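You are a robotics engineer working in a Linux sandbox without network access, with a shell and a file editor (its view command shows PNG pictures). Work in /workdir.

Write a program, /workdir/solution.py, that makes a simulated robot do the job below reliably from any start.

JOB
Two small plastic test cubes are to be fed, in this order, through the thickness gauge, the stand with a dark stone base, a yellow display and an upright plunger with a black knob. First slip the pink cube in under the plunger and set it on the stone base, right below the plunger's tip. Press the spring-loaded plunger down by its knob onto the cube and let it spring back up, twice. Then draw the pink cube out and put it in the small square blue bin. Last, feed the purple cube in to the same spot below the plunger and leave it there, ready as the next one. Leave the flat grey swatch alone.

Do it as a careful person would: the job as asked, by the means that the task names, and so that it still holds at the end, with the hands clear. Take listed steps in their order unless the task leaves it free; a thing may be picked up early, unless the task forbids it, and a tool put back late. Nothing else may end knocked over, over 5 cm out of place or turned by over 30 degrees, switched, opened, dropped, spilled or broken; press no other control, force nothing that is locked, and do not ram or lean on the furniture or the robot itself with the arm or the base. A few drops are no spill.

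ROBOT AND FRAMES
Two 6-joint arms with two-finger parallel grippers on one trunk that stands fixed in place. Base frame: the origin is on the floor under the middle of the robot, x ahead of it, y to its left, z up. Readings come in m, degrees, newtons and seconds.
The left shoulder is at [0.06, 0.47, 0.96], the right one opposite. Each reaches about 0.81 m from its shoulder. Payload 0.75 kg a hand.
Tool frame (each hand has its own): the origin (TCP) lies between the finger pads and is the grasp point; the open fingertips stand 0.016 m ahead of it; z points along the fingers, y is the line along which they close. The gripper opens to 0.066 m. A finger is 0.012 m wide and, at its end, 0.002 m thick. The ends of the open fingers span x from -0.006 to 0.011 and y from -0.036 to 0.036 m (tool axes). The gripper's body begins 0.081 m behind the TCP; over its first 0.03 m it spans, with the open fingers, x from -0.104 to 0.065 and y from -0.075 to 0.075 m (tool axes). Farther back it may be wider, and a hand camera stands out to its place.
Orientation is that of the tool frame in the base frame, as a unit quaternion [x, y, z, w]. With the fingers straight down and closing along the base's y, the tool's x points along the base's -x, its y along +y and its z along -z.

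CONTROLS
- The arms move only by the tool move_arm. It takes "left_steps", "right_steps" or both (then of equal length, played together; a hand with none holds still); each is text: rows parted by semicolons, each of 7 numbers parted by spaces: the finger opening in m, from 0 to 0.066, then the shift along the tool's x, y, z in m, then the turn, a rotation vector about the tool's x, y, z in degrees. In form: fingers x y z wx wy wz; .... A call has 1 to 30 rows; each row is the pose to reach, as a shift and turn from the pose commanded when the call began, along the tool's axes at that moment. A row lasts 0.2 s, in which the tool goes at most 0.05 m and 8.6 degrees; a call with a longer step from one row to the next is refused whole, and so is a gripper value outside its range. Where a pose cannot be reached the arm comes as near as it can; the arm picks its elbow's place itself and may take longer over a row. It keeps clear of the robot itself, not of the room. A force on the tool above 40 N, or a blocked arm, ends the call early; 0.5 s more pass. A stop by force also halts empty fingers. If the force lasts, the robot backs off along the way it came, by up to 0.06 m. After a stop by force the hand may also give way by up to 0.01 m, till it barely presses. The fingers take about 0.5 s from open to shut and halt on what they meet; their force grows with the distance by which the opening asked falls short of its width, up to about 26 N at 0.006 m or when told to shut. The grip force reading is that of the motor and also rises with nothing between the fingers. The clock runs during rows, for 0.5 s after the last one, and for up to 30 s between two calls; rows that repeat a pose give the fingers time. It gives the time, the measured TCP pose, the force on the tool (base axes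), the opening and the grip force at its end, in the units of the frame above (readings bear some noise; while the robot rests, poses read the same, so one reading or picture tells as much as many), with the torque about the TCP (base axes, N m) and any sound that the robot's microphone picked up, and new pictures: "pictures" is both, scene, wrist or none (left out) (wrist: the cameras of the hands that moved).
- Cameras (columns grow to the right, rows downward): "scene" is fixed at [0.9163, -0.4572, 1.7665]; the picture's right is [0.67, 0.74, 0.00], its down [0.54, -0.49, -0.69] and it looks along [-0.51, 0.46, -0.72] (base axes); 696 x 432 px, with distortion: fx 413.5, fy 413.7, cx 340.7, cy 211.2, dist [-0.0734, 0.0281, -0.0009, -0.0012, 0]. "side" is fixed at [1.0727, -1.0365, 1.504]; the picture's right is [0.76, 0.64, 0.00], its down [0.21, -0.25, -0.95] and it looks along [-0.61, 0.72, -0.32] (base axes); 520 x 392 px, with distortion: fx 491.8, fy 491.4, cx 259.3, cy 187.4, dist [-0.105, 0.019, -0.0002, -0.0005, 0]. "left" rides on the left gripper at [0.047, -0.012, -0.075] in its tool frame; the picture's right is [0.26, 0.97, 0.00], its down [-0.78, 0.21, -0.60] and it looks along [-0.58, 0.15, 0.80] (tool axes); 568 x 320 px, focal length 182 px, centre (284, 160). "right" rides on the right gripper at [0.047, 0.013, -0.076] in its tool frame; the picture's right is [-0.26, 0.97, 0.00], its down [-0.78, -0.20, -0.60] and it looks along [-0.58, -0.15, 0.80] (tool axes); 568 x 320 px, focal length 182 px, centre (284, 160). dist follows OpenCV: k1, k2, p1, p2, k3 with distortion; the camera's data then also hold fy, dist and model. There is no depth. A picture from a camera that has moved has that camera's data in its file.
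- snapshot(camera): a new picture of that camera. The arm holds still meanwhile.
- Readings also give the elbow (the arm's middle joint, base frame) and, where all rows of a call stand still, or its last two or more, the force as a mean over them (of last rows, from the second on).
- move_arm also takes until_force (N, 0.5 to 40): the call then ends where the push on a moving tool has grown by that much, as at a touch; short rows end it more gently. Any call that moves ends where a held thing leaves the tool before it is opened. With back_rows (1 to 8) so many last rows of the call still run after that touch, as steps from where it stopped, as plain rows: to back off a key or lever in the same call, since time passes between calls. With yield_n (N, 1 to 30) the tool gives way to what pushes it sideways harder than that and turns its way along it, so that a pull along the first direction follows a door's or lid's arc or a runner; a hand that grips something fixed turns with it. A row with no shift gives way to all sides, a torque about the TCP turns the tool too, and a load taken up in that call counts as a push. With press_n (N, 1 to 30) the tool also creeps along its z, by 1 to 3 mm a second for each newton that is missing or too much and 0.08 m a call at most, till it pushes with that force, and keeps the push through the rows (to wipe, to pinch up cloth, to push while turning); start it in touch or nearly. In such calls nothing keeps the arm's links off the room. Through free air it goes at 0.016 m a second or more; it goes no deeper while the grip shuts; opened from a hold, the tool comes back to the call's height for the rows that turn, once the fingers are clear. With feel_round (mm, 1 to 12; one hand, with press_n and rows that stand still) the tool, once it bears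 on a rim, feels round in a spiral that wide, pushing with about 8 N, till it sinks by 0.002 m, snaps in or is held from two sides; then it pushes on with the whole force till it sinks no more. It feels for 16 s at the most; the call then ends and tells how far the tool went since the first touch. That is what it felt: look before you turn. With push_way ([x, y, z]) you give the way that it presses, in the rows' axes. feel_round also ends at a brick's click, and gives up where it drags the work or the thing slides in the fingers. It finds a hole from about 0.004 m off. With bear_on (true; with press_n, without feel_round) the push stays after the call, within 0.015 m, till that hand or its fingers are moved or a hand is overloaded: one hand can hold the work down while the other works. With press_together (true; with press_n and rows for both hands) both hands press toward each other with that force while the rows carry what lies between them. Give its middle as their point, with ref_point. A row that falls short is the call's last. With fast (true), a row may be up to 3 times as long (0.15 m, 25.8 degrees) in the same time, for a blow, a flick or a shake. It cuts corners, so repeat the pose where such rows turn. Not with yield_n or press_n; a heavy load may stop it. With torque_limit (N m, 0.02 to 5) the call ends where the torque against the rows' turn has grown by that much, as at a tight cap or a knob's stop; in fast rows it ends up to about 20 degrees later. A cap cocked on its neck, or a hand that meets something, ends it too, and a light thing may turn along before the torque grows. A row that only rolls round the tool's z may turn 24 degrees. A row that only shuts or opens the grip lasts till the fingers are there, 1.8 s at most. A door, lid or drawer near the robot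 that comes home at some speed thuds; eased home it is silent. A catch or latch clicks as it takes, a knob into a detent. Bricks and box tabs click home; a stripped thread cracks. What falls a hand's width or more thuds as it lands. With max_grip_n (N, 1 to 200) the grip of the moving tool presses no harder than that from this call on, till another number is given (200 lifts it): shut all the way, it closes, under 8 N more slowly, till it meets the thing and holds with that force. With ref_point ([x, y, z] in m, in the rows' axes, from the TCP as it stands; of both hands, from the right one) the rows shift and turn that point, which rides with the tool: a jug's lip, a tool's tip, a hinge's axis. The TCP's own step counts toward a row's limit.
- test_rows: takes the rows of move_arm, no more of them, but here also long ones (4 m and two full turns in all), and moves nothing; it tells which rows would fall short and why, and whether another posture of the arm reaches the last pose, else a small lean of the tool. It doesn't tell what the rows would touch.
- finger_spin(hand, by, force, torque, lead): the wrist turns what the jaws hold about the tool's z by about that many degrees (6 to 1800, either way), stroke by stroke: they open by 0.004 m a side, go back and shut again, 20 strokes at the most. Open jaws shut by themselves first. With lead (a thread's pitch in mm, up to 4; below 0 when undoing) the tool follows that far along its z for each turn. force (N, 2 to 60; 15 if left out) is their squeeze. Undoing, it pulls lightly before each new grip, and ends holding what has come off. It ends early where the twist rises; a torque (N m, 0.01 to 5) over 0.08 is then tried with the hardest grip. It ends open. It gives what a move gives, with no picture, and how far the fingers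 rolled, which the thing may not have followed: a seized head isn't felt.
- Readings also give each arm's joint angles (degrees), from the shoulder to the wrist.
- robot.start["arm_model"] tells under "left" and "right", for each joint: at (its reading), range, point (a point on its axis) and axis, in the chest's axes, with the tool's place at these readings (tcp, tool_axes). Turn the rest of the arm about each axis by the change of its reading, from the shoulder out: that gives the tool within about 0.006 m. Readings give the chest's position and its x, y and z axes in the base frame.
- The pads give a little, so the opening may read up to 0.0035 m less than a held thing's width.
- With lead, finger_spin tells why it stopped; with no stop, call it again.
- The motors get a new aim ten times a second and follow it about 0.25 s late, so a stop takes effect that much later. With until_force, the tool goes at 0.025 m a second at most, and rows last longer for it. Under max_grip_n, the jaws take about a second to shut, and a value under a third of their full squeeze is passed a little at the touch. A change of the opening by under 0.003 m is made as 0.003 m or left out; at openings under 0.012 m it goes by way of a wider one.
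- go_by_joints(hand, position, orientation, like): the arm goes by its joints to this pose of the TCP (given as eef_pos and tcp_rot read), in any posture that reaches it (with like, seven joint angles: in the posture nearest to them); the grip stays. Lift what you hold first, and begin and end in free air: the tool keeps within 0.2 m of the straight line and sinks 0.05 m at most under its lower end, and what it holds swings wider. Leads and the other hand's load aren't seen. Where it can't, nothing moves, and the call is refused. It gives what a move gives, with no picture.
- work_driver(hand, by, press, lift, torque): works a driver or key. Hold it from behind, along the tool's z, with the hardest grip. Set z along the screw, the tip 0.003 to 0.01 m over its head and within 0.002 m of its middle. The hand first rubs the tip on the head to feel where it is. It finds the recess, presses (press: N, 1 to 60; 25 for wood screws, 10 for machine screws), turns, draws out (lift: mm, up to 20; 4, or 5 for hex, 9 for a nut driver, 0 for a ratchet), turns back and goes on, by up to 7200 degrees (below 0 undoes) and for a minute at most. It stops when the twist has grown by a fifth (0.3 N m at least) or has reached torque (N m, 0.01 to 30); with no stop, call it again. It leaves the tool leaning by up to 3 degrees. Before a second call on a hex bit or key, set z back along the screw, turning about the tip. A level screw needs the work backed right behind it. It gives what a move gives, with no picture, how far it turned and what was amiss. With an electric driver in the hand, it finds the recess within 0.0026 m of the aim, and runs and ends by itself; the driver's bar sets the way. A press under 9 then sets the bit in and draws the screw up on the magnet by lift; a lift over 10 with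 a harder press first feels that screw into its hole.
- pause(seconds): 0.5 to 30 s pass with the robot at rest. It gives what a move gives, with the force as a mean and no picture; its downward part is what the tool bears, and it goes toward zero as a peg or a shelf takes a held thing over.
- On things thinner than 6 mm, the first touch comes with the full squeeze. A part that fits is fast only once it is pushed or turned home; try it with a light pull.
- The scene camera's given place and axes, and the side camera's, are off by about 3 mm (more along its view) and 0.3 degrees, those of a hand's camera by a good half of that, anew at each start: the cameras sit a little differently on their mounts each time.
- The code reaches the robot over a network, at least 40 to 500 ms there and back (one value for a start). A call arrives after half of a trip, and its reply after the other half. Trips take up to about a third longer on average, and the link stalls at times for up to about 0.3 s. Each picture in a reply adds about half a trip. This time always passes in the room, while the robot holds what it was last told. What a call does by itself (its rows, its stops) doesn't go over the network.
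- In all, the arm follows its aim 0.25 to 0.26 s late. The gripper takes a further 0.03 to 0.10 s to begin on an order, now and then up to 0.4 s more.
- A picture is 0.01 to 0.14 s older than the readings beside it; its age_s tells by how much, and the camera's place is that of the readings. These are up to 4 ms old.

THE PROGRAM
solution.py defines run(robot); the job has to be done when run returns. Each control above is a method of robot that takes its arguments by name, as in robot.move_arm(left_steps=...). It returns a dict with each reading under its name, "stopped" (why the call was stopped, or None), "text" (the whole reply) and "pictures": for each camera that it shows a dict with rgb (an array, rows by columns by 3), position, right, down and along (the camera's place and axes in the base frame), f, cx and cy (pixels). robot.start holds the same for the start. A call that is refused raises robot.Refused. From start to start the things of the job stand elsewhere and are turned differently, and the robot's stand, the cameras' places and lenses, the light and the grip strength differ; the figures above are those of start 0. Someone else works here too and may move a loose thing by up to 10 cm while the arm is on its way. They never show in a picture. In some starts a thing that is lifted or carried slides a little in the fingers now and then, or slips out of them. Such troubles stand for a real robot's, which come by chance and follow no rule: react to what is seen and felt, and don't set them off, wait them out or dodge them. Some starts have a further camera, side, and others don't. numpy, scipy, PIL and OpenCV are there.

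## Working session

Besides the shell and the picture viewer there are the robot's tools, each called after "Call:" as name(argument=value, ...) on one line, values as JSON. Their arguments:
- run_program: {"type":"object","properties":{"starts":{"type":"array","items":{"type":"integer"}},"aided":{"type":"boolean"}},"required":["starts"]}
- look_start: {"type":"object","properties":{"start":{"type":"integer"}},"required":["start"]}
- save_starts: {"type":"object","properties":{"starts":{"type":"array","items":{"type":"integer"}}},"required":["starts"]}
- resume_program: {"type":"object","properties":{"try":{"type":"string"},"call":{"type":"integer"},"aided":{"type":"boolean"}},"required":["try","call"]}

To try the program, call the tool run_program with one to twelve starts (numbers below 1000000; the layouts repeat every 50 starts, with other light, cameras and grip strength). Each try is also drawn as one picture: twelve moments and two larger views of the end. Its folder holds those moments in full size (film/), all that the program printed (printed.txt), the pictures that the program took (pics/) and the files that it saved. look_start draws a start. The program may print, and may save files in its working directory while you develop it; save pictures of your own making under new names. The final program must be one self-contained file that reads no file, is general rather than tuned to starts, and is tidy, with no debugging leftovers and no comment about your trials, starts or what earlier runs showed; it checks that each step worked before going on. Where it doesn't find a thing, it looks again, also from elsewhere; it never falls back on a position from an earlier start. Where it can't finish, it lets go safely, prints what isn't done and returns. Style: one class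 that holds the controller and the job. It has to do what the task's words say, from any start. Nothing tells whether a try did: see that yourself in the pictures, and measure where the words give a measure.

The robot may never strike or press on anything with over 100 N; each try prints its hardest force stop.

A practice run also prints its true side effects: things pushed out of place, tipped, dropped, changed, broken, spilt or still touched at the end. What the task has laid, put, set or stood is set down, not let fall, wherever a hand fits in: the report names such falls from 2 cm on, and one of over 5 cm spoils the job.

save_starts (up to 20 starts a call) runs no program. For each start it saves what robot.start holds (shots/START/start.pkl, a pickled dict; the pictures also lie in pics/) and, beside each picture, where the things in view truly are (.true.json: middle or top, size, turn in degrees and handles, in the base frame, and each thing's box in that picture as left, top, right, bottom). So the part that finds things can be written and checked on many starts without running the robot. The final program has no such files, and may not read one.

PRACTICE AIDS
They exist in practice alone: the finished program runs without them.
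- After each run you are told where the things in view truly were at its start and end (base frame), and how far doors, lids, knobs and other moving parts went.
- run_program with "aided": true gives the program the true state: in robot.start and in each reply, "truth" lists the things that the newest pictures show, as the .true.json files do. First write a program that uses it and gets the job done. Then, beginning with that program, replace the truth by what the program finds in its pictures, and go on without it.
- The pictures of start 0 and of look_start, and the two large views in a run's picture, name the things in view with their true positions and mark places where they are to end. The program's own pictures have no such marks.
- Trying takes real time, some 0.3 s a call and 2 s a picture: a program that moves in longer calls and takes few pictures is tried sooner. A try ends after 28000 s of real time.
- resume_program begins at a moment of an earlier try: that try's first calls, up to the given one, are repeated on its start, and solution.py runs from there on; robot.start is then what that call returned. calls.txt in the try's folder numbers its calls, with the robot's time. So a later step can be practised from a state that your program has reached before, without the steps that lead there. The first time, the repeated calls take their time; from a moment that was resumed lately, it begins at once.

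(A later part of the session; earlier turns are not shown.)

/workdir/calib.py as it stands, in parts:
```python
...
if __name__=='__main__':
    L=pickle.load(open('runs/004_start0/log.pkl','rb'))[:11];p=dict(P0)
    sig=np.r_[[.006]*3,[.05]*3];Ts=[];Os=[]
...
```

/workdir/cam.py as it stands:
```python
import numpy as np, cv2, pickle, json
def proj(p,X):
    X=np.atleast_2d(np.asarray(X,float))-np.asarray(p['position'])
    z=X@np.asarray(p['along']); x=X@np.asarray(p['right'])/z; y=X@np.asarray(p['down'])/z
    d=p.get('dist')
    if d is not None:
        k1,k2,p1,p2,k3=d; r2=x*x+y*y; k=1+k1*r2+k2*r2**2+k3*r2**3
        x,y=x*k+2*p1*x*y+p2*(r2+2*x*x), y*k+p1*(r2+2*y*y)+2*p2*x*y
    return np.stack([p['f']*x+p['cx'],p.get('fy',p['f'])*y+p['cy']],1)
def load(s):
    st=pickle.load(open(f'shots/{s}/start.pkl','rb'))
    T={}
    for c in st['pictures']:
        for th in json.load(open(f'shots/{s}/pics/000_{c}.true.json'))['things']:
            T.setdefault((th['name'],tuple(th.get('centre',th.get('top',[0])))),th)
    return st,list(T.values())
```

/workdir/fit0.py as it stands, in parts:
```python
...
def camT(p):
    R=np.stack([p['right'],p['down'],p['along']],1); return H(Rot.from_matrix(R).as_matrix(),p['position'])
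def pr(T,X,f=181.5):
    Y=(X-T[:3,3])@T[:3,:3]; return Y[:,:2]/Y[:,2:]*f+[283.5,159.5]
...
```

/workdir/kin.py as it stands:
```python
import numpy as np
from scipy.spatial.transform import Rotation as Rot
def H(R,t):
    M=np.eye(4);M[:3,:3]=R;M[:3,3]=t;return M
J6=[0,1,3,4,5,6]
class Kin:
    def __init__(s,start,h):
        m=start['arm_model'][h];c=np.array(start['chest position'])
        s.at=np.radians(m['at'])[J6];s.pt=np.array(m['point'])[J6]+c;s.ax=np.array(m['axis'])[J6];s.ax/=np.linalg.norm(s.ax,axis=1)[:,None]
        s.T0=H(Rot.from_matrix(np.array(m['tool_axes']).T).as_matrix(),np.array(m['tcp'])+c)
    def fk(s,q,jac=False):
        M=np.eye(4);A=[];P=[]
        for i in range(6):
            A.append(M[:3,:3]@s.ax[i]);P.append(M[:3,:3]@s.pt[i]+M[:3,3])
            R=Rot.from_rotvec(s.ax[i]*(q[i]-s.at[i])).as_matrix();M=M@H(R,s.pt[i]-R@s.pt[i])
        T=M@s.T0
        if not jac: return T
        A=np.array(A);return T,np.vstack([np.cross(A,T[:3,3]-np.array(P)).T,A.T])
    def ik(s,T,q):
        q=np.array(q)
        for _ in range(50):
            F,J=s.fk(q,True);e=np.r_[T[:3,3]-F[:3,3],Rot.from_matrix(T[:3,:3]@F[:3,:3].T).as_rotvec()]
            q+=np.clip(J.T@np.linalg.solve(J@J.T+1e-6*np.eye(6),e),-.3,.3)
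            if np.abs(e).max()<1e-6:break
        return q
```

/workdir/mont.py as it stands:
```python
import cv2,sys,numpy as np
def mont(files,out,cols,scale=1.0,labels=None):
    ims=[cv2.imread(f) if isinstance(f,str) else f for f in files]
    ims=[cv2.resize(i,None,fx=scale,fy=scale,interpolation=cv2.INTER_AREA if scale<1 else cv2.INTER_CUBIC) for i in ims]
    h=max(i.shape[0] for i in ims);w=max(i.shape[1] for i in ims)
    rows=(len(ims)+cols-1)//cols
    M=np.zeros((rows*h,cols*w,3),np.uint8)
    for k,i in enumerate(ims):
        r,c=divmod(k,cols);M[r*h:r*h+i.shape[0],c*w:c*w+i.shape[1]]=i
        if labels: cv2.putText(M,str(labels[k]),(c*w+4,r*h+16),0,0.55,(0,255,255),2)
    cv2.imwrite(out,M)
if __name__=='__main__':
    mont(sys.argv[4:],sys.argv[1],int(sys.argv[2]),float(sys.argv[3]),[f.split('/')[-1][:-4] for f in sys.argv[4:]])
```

```bash
cd /workdir; cat > t2.py <<'E'
import pickle,numpy as np,sys
from kin import *
np.set_printoptions(suppress=True,linewidth=200,precision=2,formatter={'float':lambda x:f'{x:6.2f}'})
D=pickle.load(open('runs/005_start0/data.pkl','rb'));K=Kin(pickle.load(open('shots/0/start.pkl','rb')),'right')
for i,d in enumerate(D):
    T,J=K.fk(d['q'],True)
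    if i<32 or (i<70 and d['tag']!='small') or d['stopped']: print(i,d['tag'][:3].ljust(3),''.join('+' if x>0 else '-' for x in d['qc']-d['q0']),np.round(np.degrees(d['q'])).astype(int),np.degrees(d['qc']-d['q']),J.T@d['F'],d['stopped'] or '')
for i,d in enumerate(pickle.load(open('runs/005_start1/data.pkl','rb'))):
    if d['stopped']: print(i,d['stopped'])
E
python3 t2.py
```

```text
0     -+-+-- [-32  34  17  45 106 -51] [  0.06  -1.65   3.43  -0.56  -1.52  -1.30] [  2.07  -0.58   0.71   0.47   2.13  -0.01] 
1     -+-+++ [-32  36  18  45 105  29] [  0.19  -2.88   1.81  -0.42  -0.69  -0.58] [ -0.26   2.54   1.17  -0.56  -0.13  -0.04] 
2     +-+--- [-32  35  18  45 106 -50] [  0.16  -2.37   2.80  -0.53  -1.06  -1.55] [  0.80   1.29   1.37  -0.27   1.57   0.07] 
3 big +-+--+ [ 41 -15 108   4  48  -6] [  0.03  -1.18  -0.05   0.21  -0.28   0.17] [ -0.93   0.10  -4.57  -0.16  -2.70   0.05] 
4 a   +++--- [ 43 -14 110   1  46  -8] [  0.01   0.25   0.24   0.34  -0.49  -0.10] [ -0.69  -2.53  -2.64  -0.12  -0.50   0.09] 
5 b   ---+++ [ 39 -16 107   5  50  -4] [ -0.53  -1.40  -0.50   0.88  -0.16   0.12] [  0.42   3.09   2.42  -0.05   0.21  -0.10] 
6 a   --+--- [ 39 -16 110   5  50  -4] [ -0.28  -1.32   0.12   0.45  -0.06  -0.14] [  0.34  -0.20  -4.62   0.21  -2.56  -0.04] 
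7 b   ++---- [ 43 -14 106   1  46  -7] [ -0.22   0.04  -0.46   0.90  -0.36  -0.63] [ -0.90   0.60   4.34  -0.21   2.76   0.08] 
8 sma --++++ [ 43 -14 106   2  46  -8] [ -0.25  -0.28  -0.09   0.54  -0.10   0.10] [  1.21   0.44   2.27   0.30   1.18  -0.05] 
9 sma --++++ [ 42 -14 106   2  47  -7] [ -0.38  -0.54   0.16   0.67  -0.16  -0.34] [  1.02  -0.59  -1.83   0.34  -0.87  -0.02] 
10 sma --++++ [ 42 -14 107   2  47  -7] [ -0.23  -0.78   0.12   0.42   0.13   0.05] [  0.11  -0.19  -1.97   0.13  -1.28   0.05] 
11 sma --++++ [ 42 -14 107   2  47  -7] [ -0.30  -1.05   0.05   0.64   0.41   0.02] [  0.32  -0.40  -4.12  -0.00  -2.68  -0.11] 
12 sma --++++ [ 41 -14 107   3  47  -7] [ -0.33  -1.36   0.07   0.65   0.32   0.23] [  0.91   0.21  -4.36   0.26  -2.99  -0.10] 
13 sma --++++ [ 41 -14 108   3  47  -6] [ -0.45  -1.42   0.06   0.83   0.31  -0.39] [ -0.08   0.20  -4.25   0.14  -2.84   0.06] 
14 sma --++++ [ 41 -14 108   4  48  -6] [ -0.29  -1.38  -0.01   0.38   0.38   0.25] [  0.67   0.19  -4.20   0.22  -2.90  -0.07] 
15 sma --++++ [ 41 -15 109   4  48  -5] [ -0.32  -1.22  -0.10   0.50   0.35  -0.20] [ -0.05   0.08  -4.54   0.08  -3.12  -0.02] 
16 sma --++++ [ 40 -15 109   4  48  -5] [ -0.47  -1.24  -0.00   0.92   0.32  -0.24] [  0.42   0.18  -4.05   0.26  -2.84  -0.00] 
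17 sma --++++ [ 40 -16 109   4  48  -5] [ -0.31  -1.18  -0.21   0.63   0.52  -0.06] [ -0.29   0.32  -4.40   0.03  -3.10   0.00] 
18 sma --++++ [ 40 -16 109   4  49  -4] [ -0.50  -1.34  -0.03   0.90   0.13  -0.40] [  0.71   0.57  -3.04   0.21  -2.36  -0.11] 
19 sma --++++ [ 39 -16 109   5  50  -5] [ -0.20  -1.36   0.20   0.28  -0.01   0.30] [  0.38   0.12  -4.25   0.21  -2.95  -0.04] 
20 sma --++++ [ 39 -16 110   5  50  -4] [ -0.43  -1.21   0.09   0.66   0.13   0.20] [  0.39   0.26  -4.18   0.30  -2.93   0.00] 
21 sma ------ [ 39 -16 110   5  50  -4] [ -0.51  -1.18   0.03   0.90   0.15  -0.09] [  0.11   0.64  -3.53   0.16  -2.69  -0.01] 
22 sma ++---- [ 39 -16 110   4  50  -4] [ -0.27  -0.70  -0.43   0.91  -0.36  -0.66] [ -0.29   1.51   1.48   0.00   0.61   0.12] 
23 sma ++---- [ 40 -16 110   4  49  -4] [ -0.17  -0.23  -0.68   0.85  -0.36  -0.60] [ -0.07   1.72   3.98  -0.15   2.13  -0.03] 
24 sma ++---- [ 41 -16 109   3  49  -5] [ -0.35   0.29  -0.63   0.87  -0.39  -0.93] [ -0.49   0.83   3.88  -0.19   2.39   0.07] 
25 sma ++---- [ 41 -16 109   3  48  -5] [ -0.09   0.38  -0.68   0.49  -0.28  -0.57] [ -0.54   1.10   4.78  -0.16   2.85   0.08] 
26 sma ++---- [ 41 -16 108   3  48  -6] [ -0.15   0.43  -0.75   0.49  -0.29  -0.41] [ -0.60   1.23   4.65  -0.14   2.72   0.12] 
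27 res ------ [ 41 -16 108   3  48  -6] [ -0.20   0.39  -0.67   0.57  -0.23  -0.49] [ -0.03   0.43   3.91   0.09   2.56   0.12] 
28     --++++ [ 41 -16 108   3  48  -5] [ -0.75  -0.17  -0.05   1.28   0.02  -0.87] [  0.26  -0.28  -0.70   0.07  -0.52  -0.04] 
29 big ++++-- [ 56   4 108   6  23  -9] [  0.17   0.24  -0.23   1.23  -0.43  -0.45] [ -0.30  -1.73  -0.23  -0.15   0.35  -0.09] 
30 a   ++++++ [ 58   6 110   8  24  -7] [ -0.07  -0.31   0.10   1.26   0.75  -0.51] [ -0.15  -2.60  -2.19  -0.10  -0.92  -0.10] 
31 b   ------ [ 55   4 107   4  22 -10] [ -0.55  -1.95  -0.49   1.37  -0.53  -1.20] [  0.41   4.91   3.54   0.14   1.22   0.11] 
32 a   ++-++- [ 59   6 107   7  25 -10] [ -0.34   0.53  -0.48   1.74  -0.28  -1.36] [  0.28  -0.13   3.07  -0.10   1.49  -0.06] 
33 b   --+--+ [ 55   4 110   4  22  -6] [ -0.45  -1.57   0.09   1.15  -0.77  -0.82] [ -0.34   0.81  -4.01   0.08  -2.01   0.07] 
34     ++-++- [ 56   4 109   5  23  -8] [ -0.17   0.29  -0.86   1.67   0.05  -1.16] [ -0.35   0.64   4.49  -0.20   2.06  -0.07] 
35 big --+++- [  29    3  123   96   37 -119] [ -0.22  -0.10   0.51   1.25   0.51  -0.69] [  0.04  -1.79  -2.69   0.57  -0.07  -0.08] 
36 a   -++-++ [  26    5  125   94   39 -117] [ -0.04   0.31   0.43   0.43   0.60   0.05] [  0.97  -2.32  -2.07   0.61   0.57   0.04] 
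37 b   +--+-- [  30    3  122   98   36 -121] [  0.49  -1.93  -0.21   0.98  -0.19  -0.21] [ -0.74   3.84   2.96  -0.76  -0.99  -0.06] 
38 a   --+--+ [  30    3  125   98   35 -117] [  0.26  -1.72   0.54   0.83   0.19  -0.23] [ -1.40   2.53  -2.02   0.64  -1.53   0.05] 
39 b   -+--+- [  26    5  122   94   39 -120] [  0.14   0.14   0.04   1.33   0.13  -1.01] [  2.07  -0.92   2.90  -0.70   1.28   0.11] 
59 res ------ [  28    4  124   96   38 -120] [  0.04   0.37  -0.49   0.48   0.12  -0.20] [  1.34  -0.45   2.63  -0.61   0.78   0.11] 
60     +-++-+ [  28    4  124   96   37 -119] [  0.28  -0.18   0.11   0.91   0.05  -0.10] [ -1.19  -1.05  -2.18   0.43  -0.31  -0.13] 
61 big +-+--+ [  50   -1  128 -100   32  118] [  0.10  -1.64   0.17   0.05  -0.25   0.37] [  1.50   1.80  -2.71  -0.53  -1.31   0.12] 
62 a   ------ [  49   -3  127 -102   31  117] [ -0.45  -1.62  -0.52  -0.10  -0.61   0.29] [  1.17   3.44   1.96   0.41  -1.00   0.05] 
63 b   ++++++ [ 52  -1 130 -99  34 121] [  0.12   0.65  -0.01   0.38  -0.03   0.16] [ -0.97  -2.42  -1.89  -0.54   0.71  -0.13] 
64 a   ------ [ 49  -3 130 -98  34 120] [ -0.33  -1.09  -0.06  -0.28  -0.14   0.50] [  1.32   3.02  -0.25  -0.19  -1.41  -0.05] 
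65 b   ++---- [  52   -1  127 -103   31  117] [ -0.09   0.50  -1.02   0.33  -0.71  -0.48] [ -1.42  -0.78   2.70   0.75   1.06   0.11] 
66     --++++ [  51   -1  128 -101   32  119] [ -0.16  -1.30  -0.01   0.31  -0.24   0.32] [  1.82   2.24  -2.15  -0.63  -1.24  -0.06] 
67 big -+-++- [22 16 81 -1 73  2] [ -0.42   0.31  -0.47   0.55   0.08  -0.42] [  0.11   1.09   5.08  -0.02   3.13  -0.00] 
68 a   -++--+ [19 18 82 -2 72  3] [ -0.26   0.21   0.55   0.08  -0.54   0.07] [ -0.14  -2.32  -1.79  -0.01  -0.04  -0.00] 
69 b   +--++- [23 15 80  1 75  0] [ -0.10  -1.60  -0.97   0.57   0.30  -0.31] [ -0.40   3.18   1.41  -0.30  -0.34  -0.01] 
85 big +--+-+ [ 21  61  25  -9 110 -22] [ 21.88 -17.66   1.01   9.02  -1.51  19.41] [ -0.42   3.18   4.71   0.06   4.41   0.04] stopped in row 4 (right hand): the force on the tool passed its limit at 40 N (the readings are from after the stop); the commanded pose is now the measured one
91 big ++-+-+ [28 48 56 -7 98 -4] [ 31.99   4.94 -29.31  13.45  11.14  28.70] [ -0.66   2.09   5.09   0.22   3.45   0.01] stopped in row 6 (right hand): the force on the tool passed its limit at 42 N (the readings are from after the stop); the commanded pose is now the measured one
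93 stopped in row 3 (right hand): the force on the tool passed its limit at 41 N (the readings are from after the stop); the commanded pose is now the measured one
```

```bash
cd /workdir; cat > t2.py <<'E'
import pickle,numpy as np,sys
from kin import *
np.set_printoptions(suppress=True,linewidth=200,precision=2,formatter={'float':lambda x:f'{x:6.2f}'})
for s in (0,1):
    D=pickle.load(open(f'runs/005_start{s}/data.pkl','rb'));K=Kin(pickle.load(open(f'shots/{s}/start.pkl','rb')),'right')
    for i,d in enumerate(D):
        T,J=K.fk(d['q'],True)
        if (i>=79 and (s==0 or i>84) and d['tag'] in ('big','b','')) : print(i,d['tag'][:3].ljust(3),''.join('+' if x>0 else '-' for x in d['qc']-d['q0']),np.round(np.degrees(d['q'])).astype(int),np.degrees(d['qc']-d['q'])[:3],T[:3,3],np.array(d['F'][:3]),(d['stopped'] or '')[:20])
E
python3 t2.py; cat > t3.py <<'E'
from calib import *
from cam import proj
from kin import *
st=pickle.load(open('shots/0/start.pkl','rb'));K=Kin(st,'right')
L=pickle.load(open('runs/005_start0/log.pkl','rb'));out=[]
b=np.radians([-0.3,0.3,-0.7,-0.4,1.7,-3.7])
for l in (L[0],L[2]):
    r=l['read'];q=K.ik(H(Rot.from_quat(r['right_tcp_rot']).as_matrix(),r['right_eef_pos']),np.radians(r['right_joint angles'])[J6]);T=K.fk(q+b)
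    print(T[:3,3],T[:3,1],(l['pic']['position']-T[:3,3])/np.linalg.norm(l['pic']['position']-T[:3,3]))
    a=0 if l is L[0] else 1
    zz,xx=np.meshgrid(np.linspace(-.26,.04,900),np.linspace(-.13,.11,720));P=np.zeros(zz.shape+(3,));P[...,2]=zz;P[...,a]=xx
    U=proj(l['pic'],P.reshape(-1,3)@T[:3,:3].T+T[:3,3]).reshape(720,900,2).astype('f4')-.5
    im=cv2.remap((255*(l['pic']['rgb'][:,:,::-1]/255.)**.6).astype('u1'),U[...,0],U[...,1],cv2.INTER_CUBIC)
    for z in range(-260,41,20): cv2.line(im,((z+260)*3,0),((z+260)*3,720),(0,200,0) if z else (0,0,255),1);cv2.putText(im,str(z),((z+260)*3+2,12),0,.4,(0,0,255))
    for x in range(-120,111,20): cv2.line(im,(0,(x+130)*3),(900,(x+130)*3),(0,200,0) if x else (0,0,255),1);cv2.putText(im,str(x),(2,(x+130)*3-2),0,.4,(0,0,255))
    out.append(im)
cv2.imwrite('w/m.png',np.hstack(out))
E
python3 t3.py
```

```text
79 big -+--+- [ 21  60  25  -8 109 -26] [ -0.38  -0.48   0.87] [  0.57  -0.30   0.89] [-27.40 -10.50  -2.20] 
81 b   ++--+- [ 23  63  23 -10 111 -28] [  0.02  -0.65   1.06] [  0.57  -0.30   0.88] [-24.10 -10.90  -1.70] 
83 b   -+--++ [ 19  64  20 -11 113 -24] [ -0.12  -2.02   3.75] [  0.58  -0.33   0.88] [-18.20  -6.00   0.60] 
84     +-++-- [ 20  63  24  -9 110 -25] [  0.90  -3.52   2.73] [  0.57  -0.32   0.87] [ 30.40   6.20   0.30] 
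85 big +--+-+ [ 21  61  25  -9 110 -22] [ 21.88 -17.66   1.01] [  0.57  -0.30   0.88] [-24.00  -8.80  -2.70] stopped in row 4 (ri
87 b   ---+-+ [ 20  65  15  -8 114 -22] [ 20.90 -22.74   8.95] [  0.58  -0.30   0.90] [-11.30  -4.50   0.50] 
89 b   +-++-- [ 22  56  38  -8 105 -23] [ 22.89 -14.68  -9.86] [  0.55  -0.30   0.87] [ 31.90   6.80   1.50] 
90     -+--++ [ 22  58  33 -10 108 -23] [ 21.37 -14.66  -6.48] [  0.56  -0.31   0.87] [-22.30  -8.60  -0.10] 
91 big ++-+-+ [28 48 56 -7 98 -4] [ 31.99   4.94 -29.31] [  0.50  -0.26   0.86] [-17.90 -10.00  -0.70] stopped in row 6 (ri
93 b   +++-+- [ 29  47  58 -11  97  -4] [ 33.08   8.18 -30.17] [  0.49  -0.27   0.86] [ 21.60  10.10  19.40] 
95 b   ++--++ [29 47 58 -9 96 -1] [ 33.15   7.69 -33.32] [  0.49  -0.26   0.86] [ 21.30   8.50   9.90] 
96     --++-- [28 48 55 -7 98 -4] [ 32.18   4.80 -28.51] [  0.50  -0.26   0.86] [-21.90 -11.20   0.10] 
85 big +--+-+ [ 43  48  22  -1 111  -3] [  0.16  -4.42   4.11] [  0.46  -0.10   1.02] [ -1.60  -2.80  -7.70] 
87 b   ---+-+ [ 42  44  25   1 107  -1] [ -0.22  -2.35  -0.56] [  0.47  -0.10   1.04] [  4.30   4.90  -2.80] 
89 b   +-++-- [ 45  44  28   1 107  -5] [ -0.11  -2.27  -0.13] [  0.44  -0.08   1.02] [ 23.20  23.70   8.70] 
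90     -+--++ [ 44  45  25  -1 110  -3] [ -0.28  -1.06   1.45] [  0.45  -0.10   1.03] [-19.30 -18.90 -10.50] 
91 big ++-+-+ [ 58  51  24   4 109  28] [  2.10   1.87   2.06] [  0.34  -0.00   0.98] [ -3.00 -22.10  15.00] 
93 b   +++-+- [ 59  50  27   3 108  25] [  3.02   5.13   1.12] [  0.33   0.00   0.97] [  2.60   5.40   2.80] stopped in row 3 (ri
95 b   ++--++ [ 59  47  27   3 105  28] [  3.23   7.88  -3.23] [  0.33   0.01   1.00] [-15.90 -25.60 -10.30] 
96     --++-- [ 57  47  29   5 103  27] [  2.87   5.90  -3.20] [  0.34   0.00   0.99] [ 18.20  29.80   8.00] 
[ 0.54443633 -0.62223695  1.21863591] [-0.68469984  0.72806729 -0.03322886] [ 0.7241865  -0.56790524  0.39120014]
[ 0.55197306 -0.62808512  1.20121716] [0.40256646 0.61700541 0.67619861] [ 0.71551873 -0.56119335  0.41604683]
```

View /workdir/w/m.png

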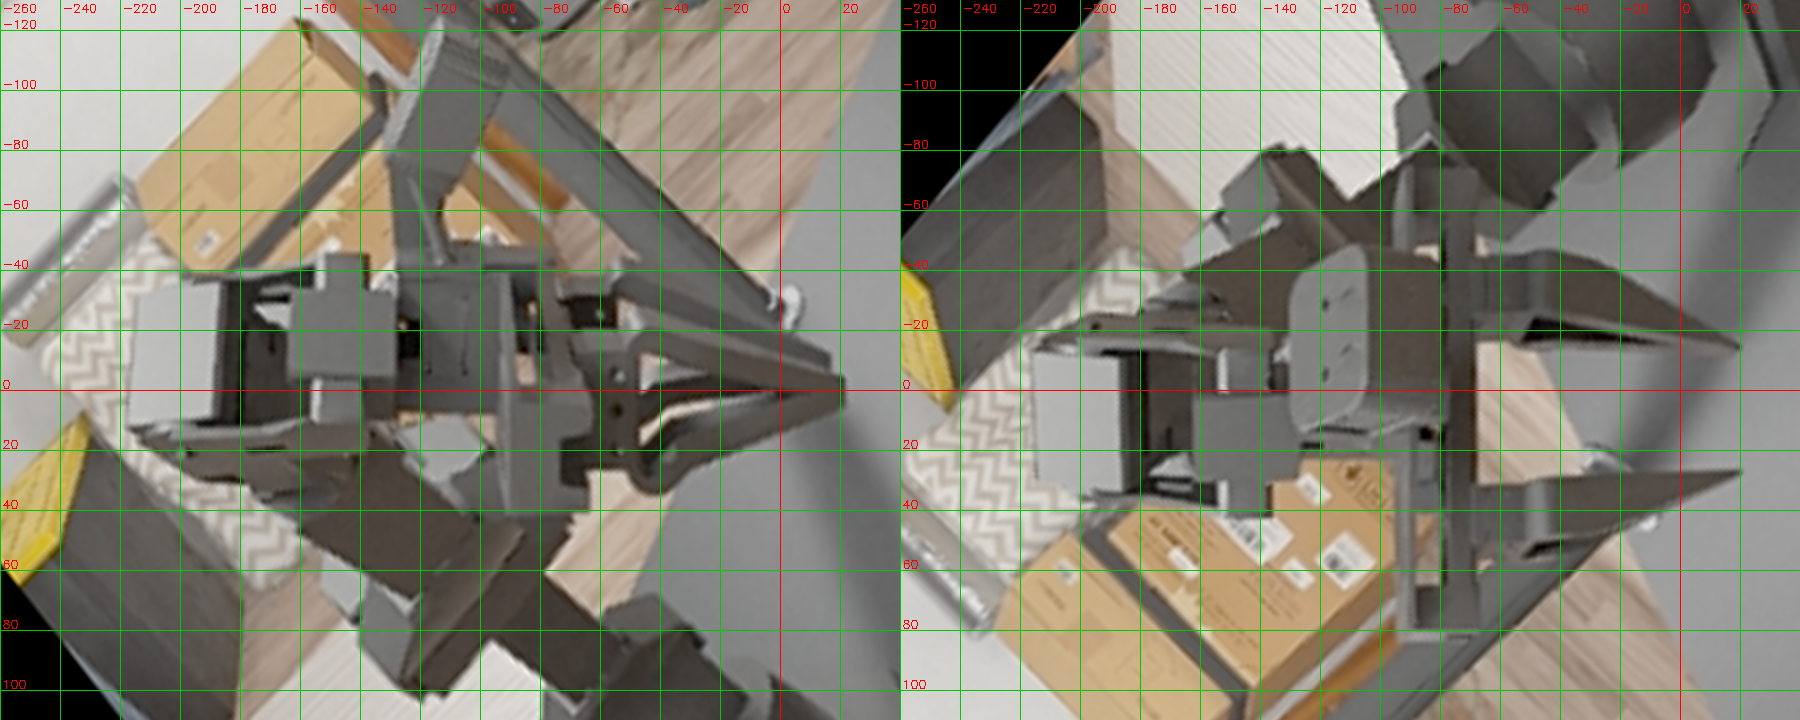

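```bash
cd /workdir; cat > t3.py <<'E'
from calib import *
from kin import *
L=pickle.load(open('runs/005_start0/log.pkl','rb'));L0=pickle.load(open('runs/004_start0/log.pkl','rb'));out=[]
for l,sg in ((L0[5],1),(L0[5],-1),(L[3],1),(L[3],-1)):
    r=l['read'];Tr=H(Rot.from_quat(r['right_tcp_rot']).as_matrix(),r['right_eef_pos']);X=np.linalg.inv(Tr)@camT(l['pic']);w=r['right_gripper_width']
    zz,xx=np.meshgrid(np.linspace(-.08,.03,660),np.linspace(-.03,.045,450));P=np.zeros(zz.shape+(3,));P[...,2]=zz;P[...,0]=xx;P[...,1]=sg*w/2
    U=pr(X,P.reshape(-1,3)).reshape(450,660,2).astype('f4')
    im=cv2.remap((255*(l['pic']['rgb'][:,:,::-1]/255.)**.5).astype('u1'),U[...,0],U[...,1],cv2.INTER_CUBIC)
    for z in range(-80,31,10): cv2.line(im,((z+80)*6,0),((z+80)*6,720),(0,200,0) if z else (0,0,255),1);cv2.putText(im,str(z),((z+80)*6+2,12),0,.4,(0,0,255))
    for x in range(-20,41,10): cv2.line(im,(0,(x+30)*6),(900,(x+30)*6),(0,200,0) if x else (0,0,255),1);cv2.putText(im,str(x),(2,(x+30)*6-2),0,.4,(0,0,255))
    out.append(im);print(w)
out+= [(255*(l['pic']['rgb'][:,:,::-1]/255.)**.6).astype('u1') for l in (L[1],L[4])]
mont(out,'w/m.png',3)
E
python3 t3.py
```

```text
0.066
0.066
0.0395
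0.0395
```

View /workdir/w/m.png

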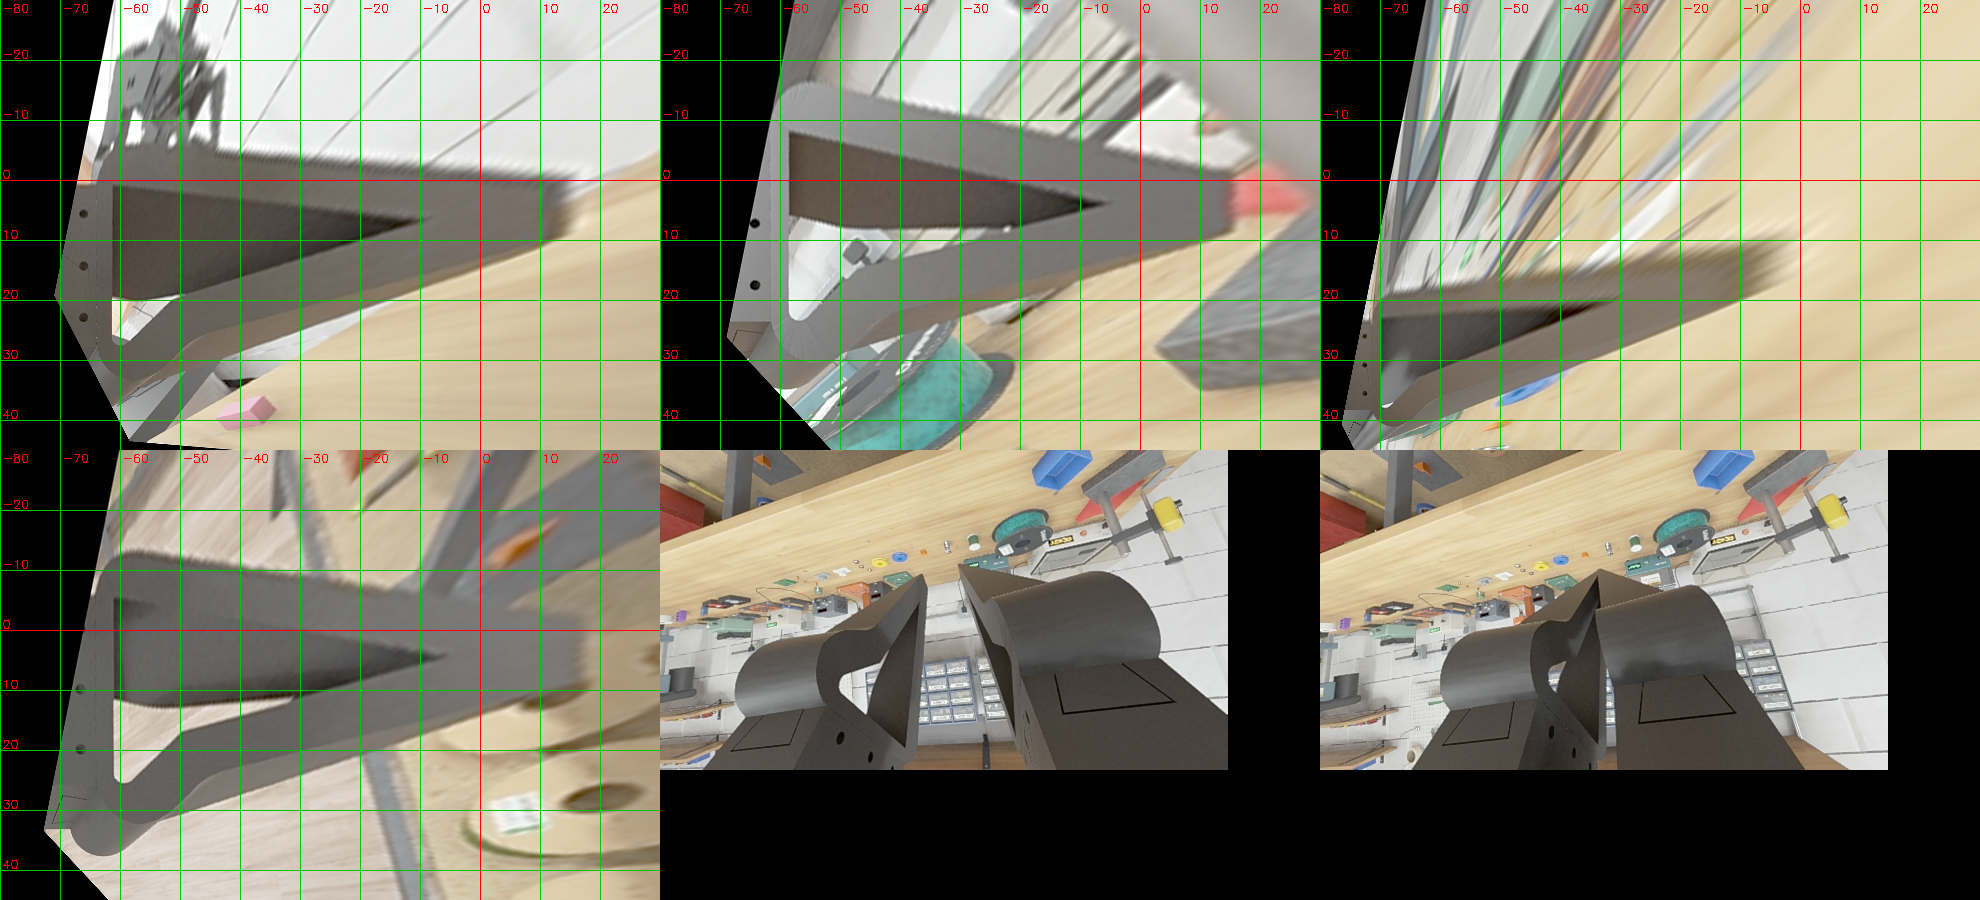

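```bash
cd /workdir; cat > t4.py <<'E'
from cam import *
o=[]
for s in range(50):
    st,T=load(s)
    C=[t for t in T if 'calibration cube' in t['name'] and t['centre'][2]<.9 and t['centre'][0]<.6][:2]
    A=[t for t in T if 'anvil' in t['name']][0];B=[t for t in T if 'printed tray' in t['name']][0]
    P=np.array([C[0]['centre'],C[1]['centre'],A['top'],B['centre']])[:,:2]
    a=np.radians(A['yaw']+90);R=np.array([[np.cos(a),np.sin(a)],[-np.sin(a),np.cos(a)]])
    f=lambda v:' '.join(f'{x*100:3.0f}' for x in v)
    o.append(f"{s:2d} {A['yaw']+90:2.0f} R {f(np.linalg.norm(P-[.06,-.47],axis=1))} L {f(np.linalg.norm(P-[.06,.47],axis=1))} G {f(((P-P[2])@R.T)[[0,1,3]].ravel())} d{np.linalg.norm(P[0]-P[1])*100:3.0f}")
for i in range(25): print(o[i],' | ',o[i+25])
E
python3 t4.py
```

```text
 0  0 R  55  48  65  59 L  58  66  66  87 G -15  -1 -14 -10   8 -20 d  9  |  25 45 R  53  51  66  66 L  66  72  65  81 G -14   1 -15  -5  -2 -16 d  6
 1 45 R  47  54  67  77 L  65  62  58  74 G -19  -4 -13  -2  10 -15 d  7  |  26 45 R  51  55  67  73 L  63  66  58  81 G -15  -3 -11  -7   5 -23 d  6
 2 45 R  57  51  67  65 L  53  64  58  74 G -11   6 -16  -4  -2 -16 d 11  |  27  0 R  57  51  65  61 L  54  58  66  85 G -15   2 -18  -3   9 -18 d  6
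 3  0 R  54  52  65  61 L  57  61  66  85 G -16  -1 -14  -5   8 -18 d  4  |  28 45 R  57  60  71  79 L  53  59  55  74 G -15   3 -10  -4   9 -19 d  9
 4 45 R  58  58  71  79 L  57  65  55  71 G -13  -1 -12 -10   9 -16 d  8  |  29 45 R  53  58  67  71 L  60  64  58  79 G -14  -0  -9  -5   4 -21 d  7
 5 45 R  51  55  67  76 L  61  69  58  74 G -16  -1 -12 -10   9 -15 d  9  |  30  0 R  59  50  65  55 L  54  61  66  88 G -14   4 -16  -6   5 -24 d 10
 6  0 R  57  52  65  60 L  55  61  66  87 G -15   2 -14  -4   9 -21 d  6  |  31 45 R  49  56  67  73 L  62  64  58  83 G -18  -2 -10  -5   5 -25 d  8
 7  0 R  76  65  76  69 L  46  51  57  74 G  -8   6 -12  -5   8 -17 d 11  |  32 45 R  59  52  67  74 L  51  65  58  80 G -10   8 -15  -5   7 -22 d 13
 8  0 R  61  55  65  64 L  57  61  66  87 G -10   4 -12  -3  11 -18 d  7  |  33  0 R  60  51  65  62 L  55  59  66  86 G -12   4 -17  -4  10 -18 d 10
 9  0 R  63  49  65  57 L  54  59  66  85 G -11   6 -19  -5   5 -20 d 14  |  34  0 R  57  56  70  62 L  51  57  61  85 G -20  -3 -14  -7   9 -24 d  7
10 45 R  53  58  71  69 L  59  58  55  74 G -18  -3 -12  -3  -2 -19 d  6  |  35 45 R  52  53  67  72 L  63  67  58  80 G -14  -3 -13  -8   4 -22 d  5
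11  0 R  54  51  65  60 L  56  62  66  90 G -18  -0 -14  -6  10 -23 d  6  |  36  0 R  67  55  70  59 L  50  54  61  82 G -12   4 -17  -6   5 -24 d 12
12 45 R  48  51  67  73 L  66  67  58  80 G -19  -5 -16  -7   6 -21 d  4  |  37 45 R  55  59  71  63 L  59  63  55  68 G -15  -4 -11  -8  -7 -14 d  6
13  0 R  64  59  65  63 L  54  56  66  87 G -10   7 -12   2  11 -18 d  5  |  38  0 R  60  52  65  64 L  54  60  66  86 G -14   4 -15  -4  11 -17 d  9
14  0 R  62  60  70  66 L  50  59  61  79 G -15   1  -9  -6   9 -16 d  9  |  39 45 R  59  60  70  74 L  58  66  62  83 G -11   4 -10  -5   2 -22 d  8
15 45 R  53  54  67  61 L  57  67  58  72 G -14   3 -13  -8  -6 -14 d 11  |  40  0 R  61  52  65  60 L  56  60  66  90 G -10   4 -15  -4  10 -23 d  9
16  0 R  62  55  65  62 L  53  64  66  87 G -12   6  -9  -4  10 -19 d 11  |  41  0 R  54  50  65  62 L  57  66  66  84 G -15  -1 -12  -9   9 -17 d  9
17 45 R  52  58  67  74 L  66  64  58  77 G -14  -7  -8  -6   7 -18 d  6  |  42  0 R  60  55  65  58 L  55  60  66  89 G -13   4 -12  -3   8 -24 d  6
18 45 R  59  54  67  68 L  51  62  58  78 G -10   8 -13  -2   1 -20 d 10  |  43  0 R  62  52  65  64 L  55  61  66  89 G -10   5 -14  -5  12 -20 d 11
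19  0 R  59  49  65  56 L  54  61  66  88 G -14   4 -17  -6   5 -24 d 10  |  44 45 R  58  52  67  70 L  52  68  58  80 G -10   7 -14  -9   2 -22 d 16
20  0 R  54  49  65  60 L  59  67  66  88 G -14  -2 -13 -10   9 -21 d  8  |  45  0 R  56  51  65  57 L  56  66  66  85 G -14   1 -11  -9   5 -21 d 10
21  0 R  56  50  65  61 L  57  65  66  84 G -15  -0 -14  -8   8 -17 d  8  |  46  0 R  61  54  65  57 L  55  59  66  89 G -12   4 -14  -2   7 -24 d  7
22 45 R  53  60  74  73 L  63  62  58  77 G -21  -3 -14  -4  -1 -19 d  7  |  47 45 R  65  56  75  85 L  45  58  51  69 G -12   6 -18  -6  12 -15 d 13
23  0 R  54  50  65  60 L  56  59  66  90 G -17  -0 -18  -4  10 -23 d  4  |  48  0 R  54  48  65  64 L  55  65  66  85 G -18   0 -14 -10  11 -16 d 10
24  0 R  64  50  65  58 L  54  67  66  85 G -10   7 -12 -10   6 -20 d 17  |  49  0 R  58  50  65  60 L  56  62  66  90 G -14   2 -15  -6  10 -24 d  8
```

```bash
cd /workdir; cat > t5.py <<'E'
from cam import *
np.set_printoptions(suppress=True,linewidth=200,precision=2)
S={k:[] for k in('pink','purple','bin','yellow','wood','rag')}
for s in range(60):
    st,T=load(s)
    A=[t for t in T if 'anvil' in t['name']][0];a=np.radians(A['yaw']+90);R=np.array([[np.cos(a),-np.sin(a),0],[np.sin(a),np.cos(a),0],[0,0,1]]);g=lambda v:A['top']+R@v
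    C=[t for t in T if 'calibration cube' in t['name'] and t['centre'][2]<.9 and t['centre'][0]<.6][:2];B=[t for t in T if 'printed tray' in t['name']][0]
    for c in('scene','side'):
        p=st['pictures'][c];hsv=cv2.cvtColor(cv2.blur(p['rgb'],(3,3)).astype('f4')/255,cv2.COLOR_RGB2HSV)
        for k,X in dict(pink=C[0]['centre'],purple=C[1]['centre'],bin=B['centre'],yellow=g([-.024,-.025,.166]),wood=g([-.06,-.13,-.03]),rag=g([.1,.14,-.028])).items():
            u,v=np.rint(proj(p,X)[0]-.5).astype(int)
            if 0<=u<hsv.shape[1] and 0<=v<hsv.shape[0]:
                x=hsv[v,u].copy()
                if k in('pink','rag') and x[0]<100:x[0]+=360
                S[k].append(x)
for k,v in S.items(): print(k,len(v),np.percentile(v,[0,3,10,50,90,97,100],axis=0).T)
L=pickle.load(open('runs/004_start0/log.pkl','rb'))
st,T=load(9);p=st['pictures']['scene']
from mont import mont
ims=[]
for s in (9,8,0):
    st,T=load(s);p=st['pictures']['scene'];im=p['rgb'][:,:,::-1].copy()
    for z,col in((.88,(0,255,0)),(.91,(0,0,255))):
        X=np.array([[.18,y,z] for y in np.linspace(-.6,.6,25)]+[[x,y,z] for x in np.linspace(-.14,.18,9) for y in(-.6,.6)])
        for u in proj(p,X): cv2.circle(im,tuple(u.astype(int)),1,col,-1)
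    ims.append(im)
mont(ims,'w/m.png',3,0.9)
E
python3 t5.py
```

```text
pink 120 [[331.15 334.51 339.65 347.02 353.45 355.13 382.04]
 [  0.2    0.25   0.31   0.4    0.46   0.47   0.49]
 [  0.38   0.53   0.56   0.67   0.85   0.9    0.93]]
purple 120 [[221.09 264.33 267.83 273.87 283.56 292.57 304.44]
 [  0.2    0.3    0.36   0.51   0.55   0.57   0.71]
 [  0.19   0.29   0.35   0.49   0.66   0.7    0.76]]
bin 120 [[215.6  216.96 217.67 218.78 221.43 224.29 231.43]
 [  0.06   0.37   0.57   0.71   0.78   0.8    0.82]
 [  0.39   0.45   0.47   0.57   0.66   0.71   0.75]]
yellow 120 [[43.8  45.14 46.4  49.02 52.1  53.07 64.19]
 [ 0.4   0.45  0.51  0.65  0.71  0.74  0.76]
 [ 0.49  0.66  0.72  0.79  0.87  0.91  0.95]]
wood 120 [[  4.62  30.43  32.11  34.57 217.75 220.3  240.  ]
 [  0.12   0.3    0.35   0.45   0.51   0.72   0.76]
 [  0.44   0.51   0.58   0.69   0.77   0.81   0.83]]
rag 119 [[100.   292.36 361.76 362.77 380.05 402.81 411.  ]
 [  0.04   0.1    0.6    0.72   0.74   0.75   0.79]
 [  0.21   0.25   0.49   0.67   0.76   0.79   0.79]]
```

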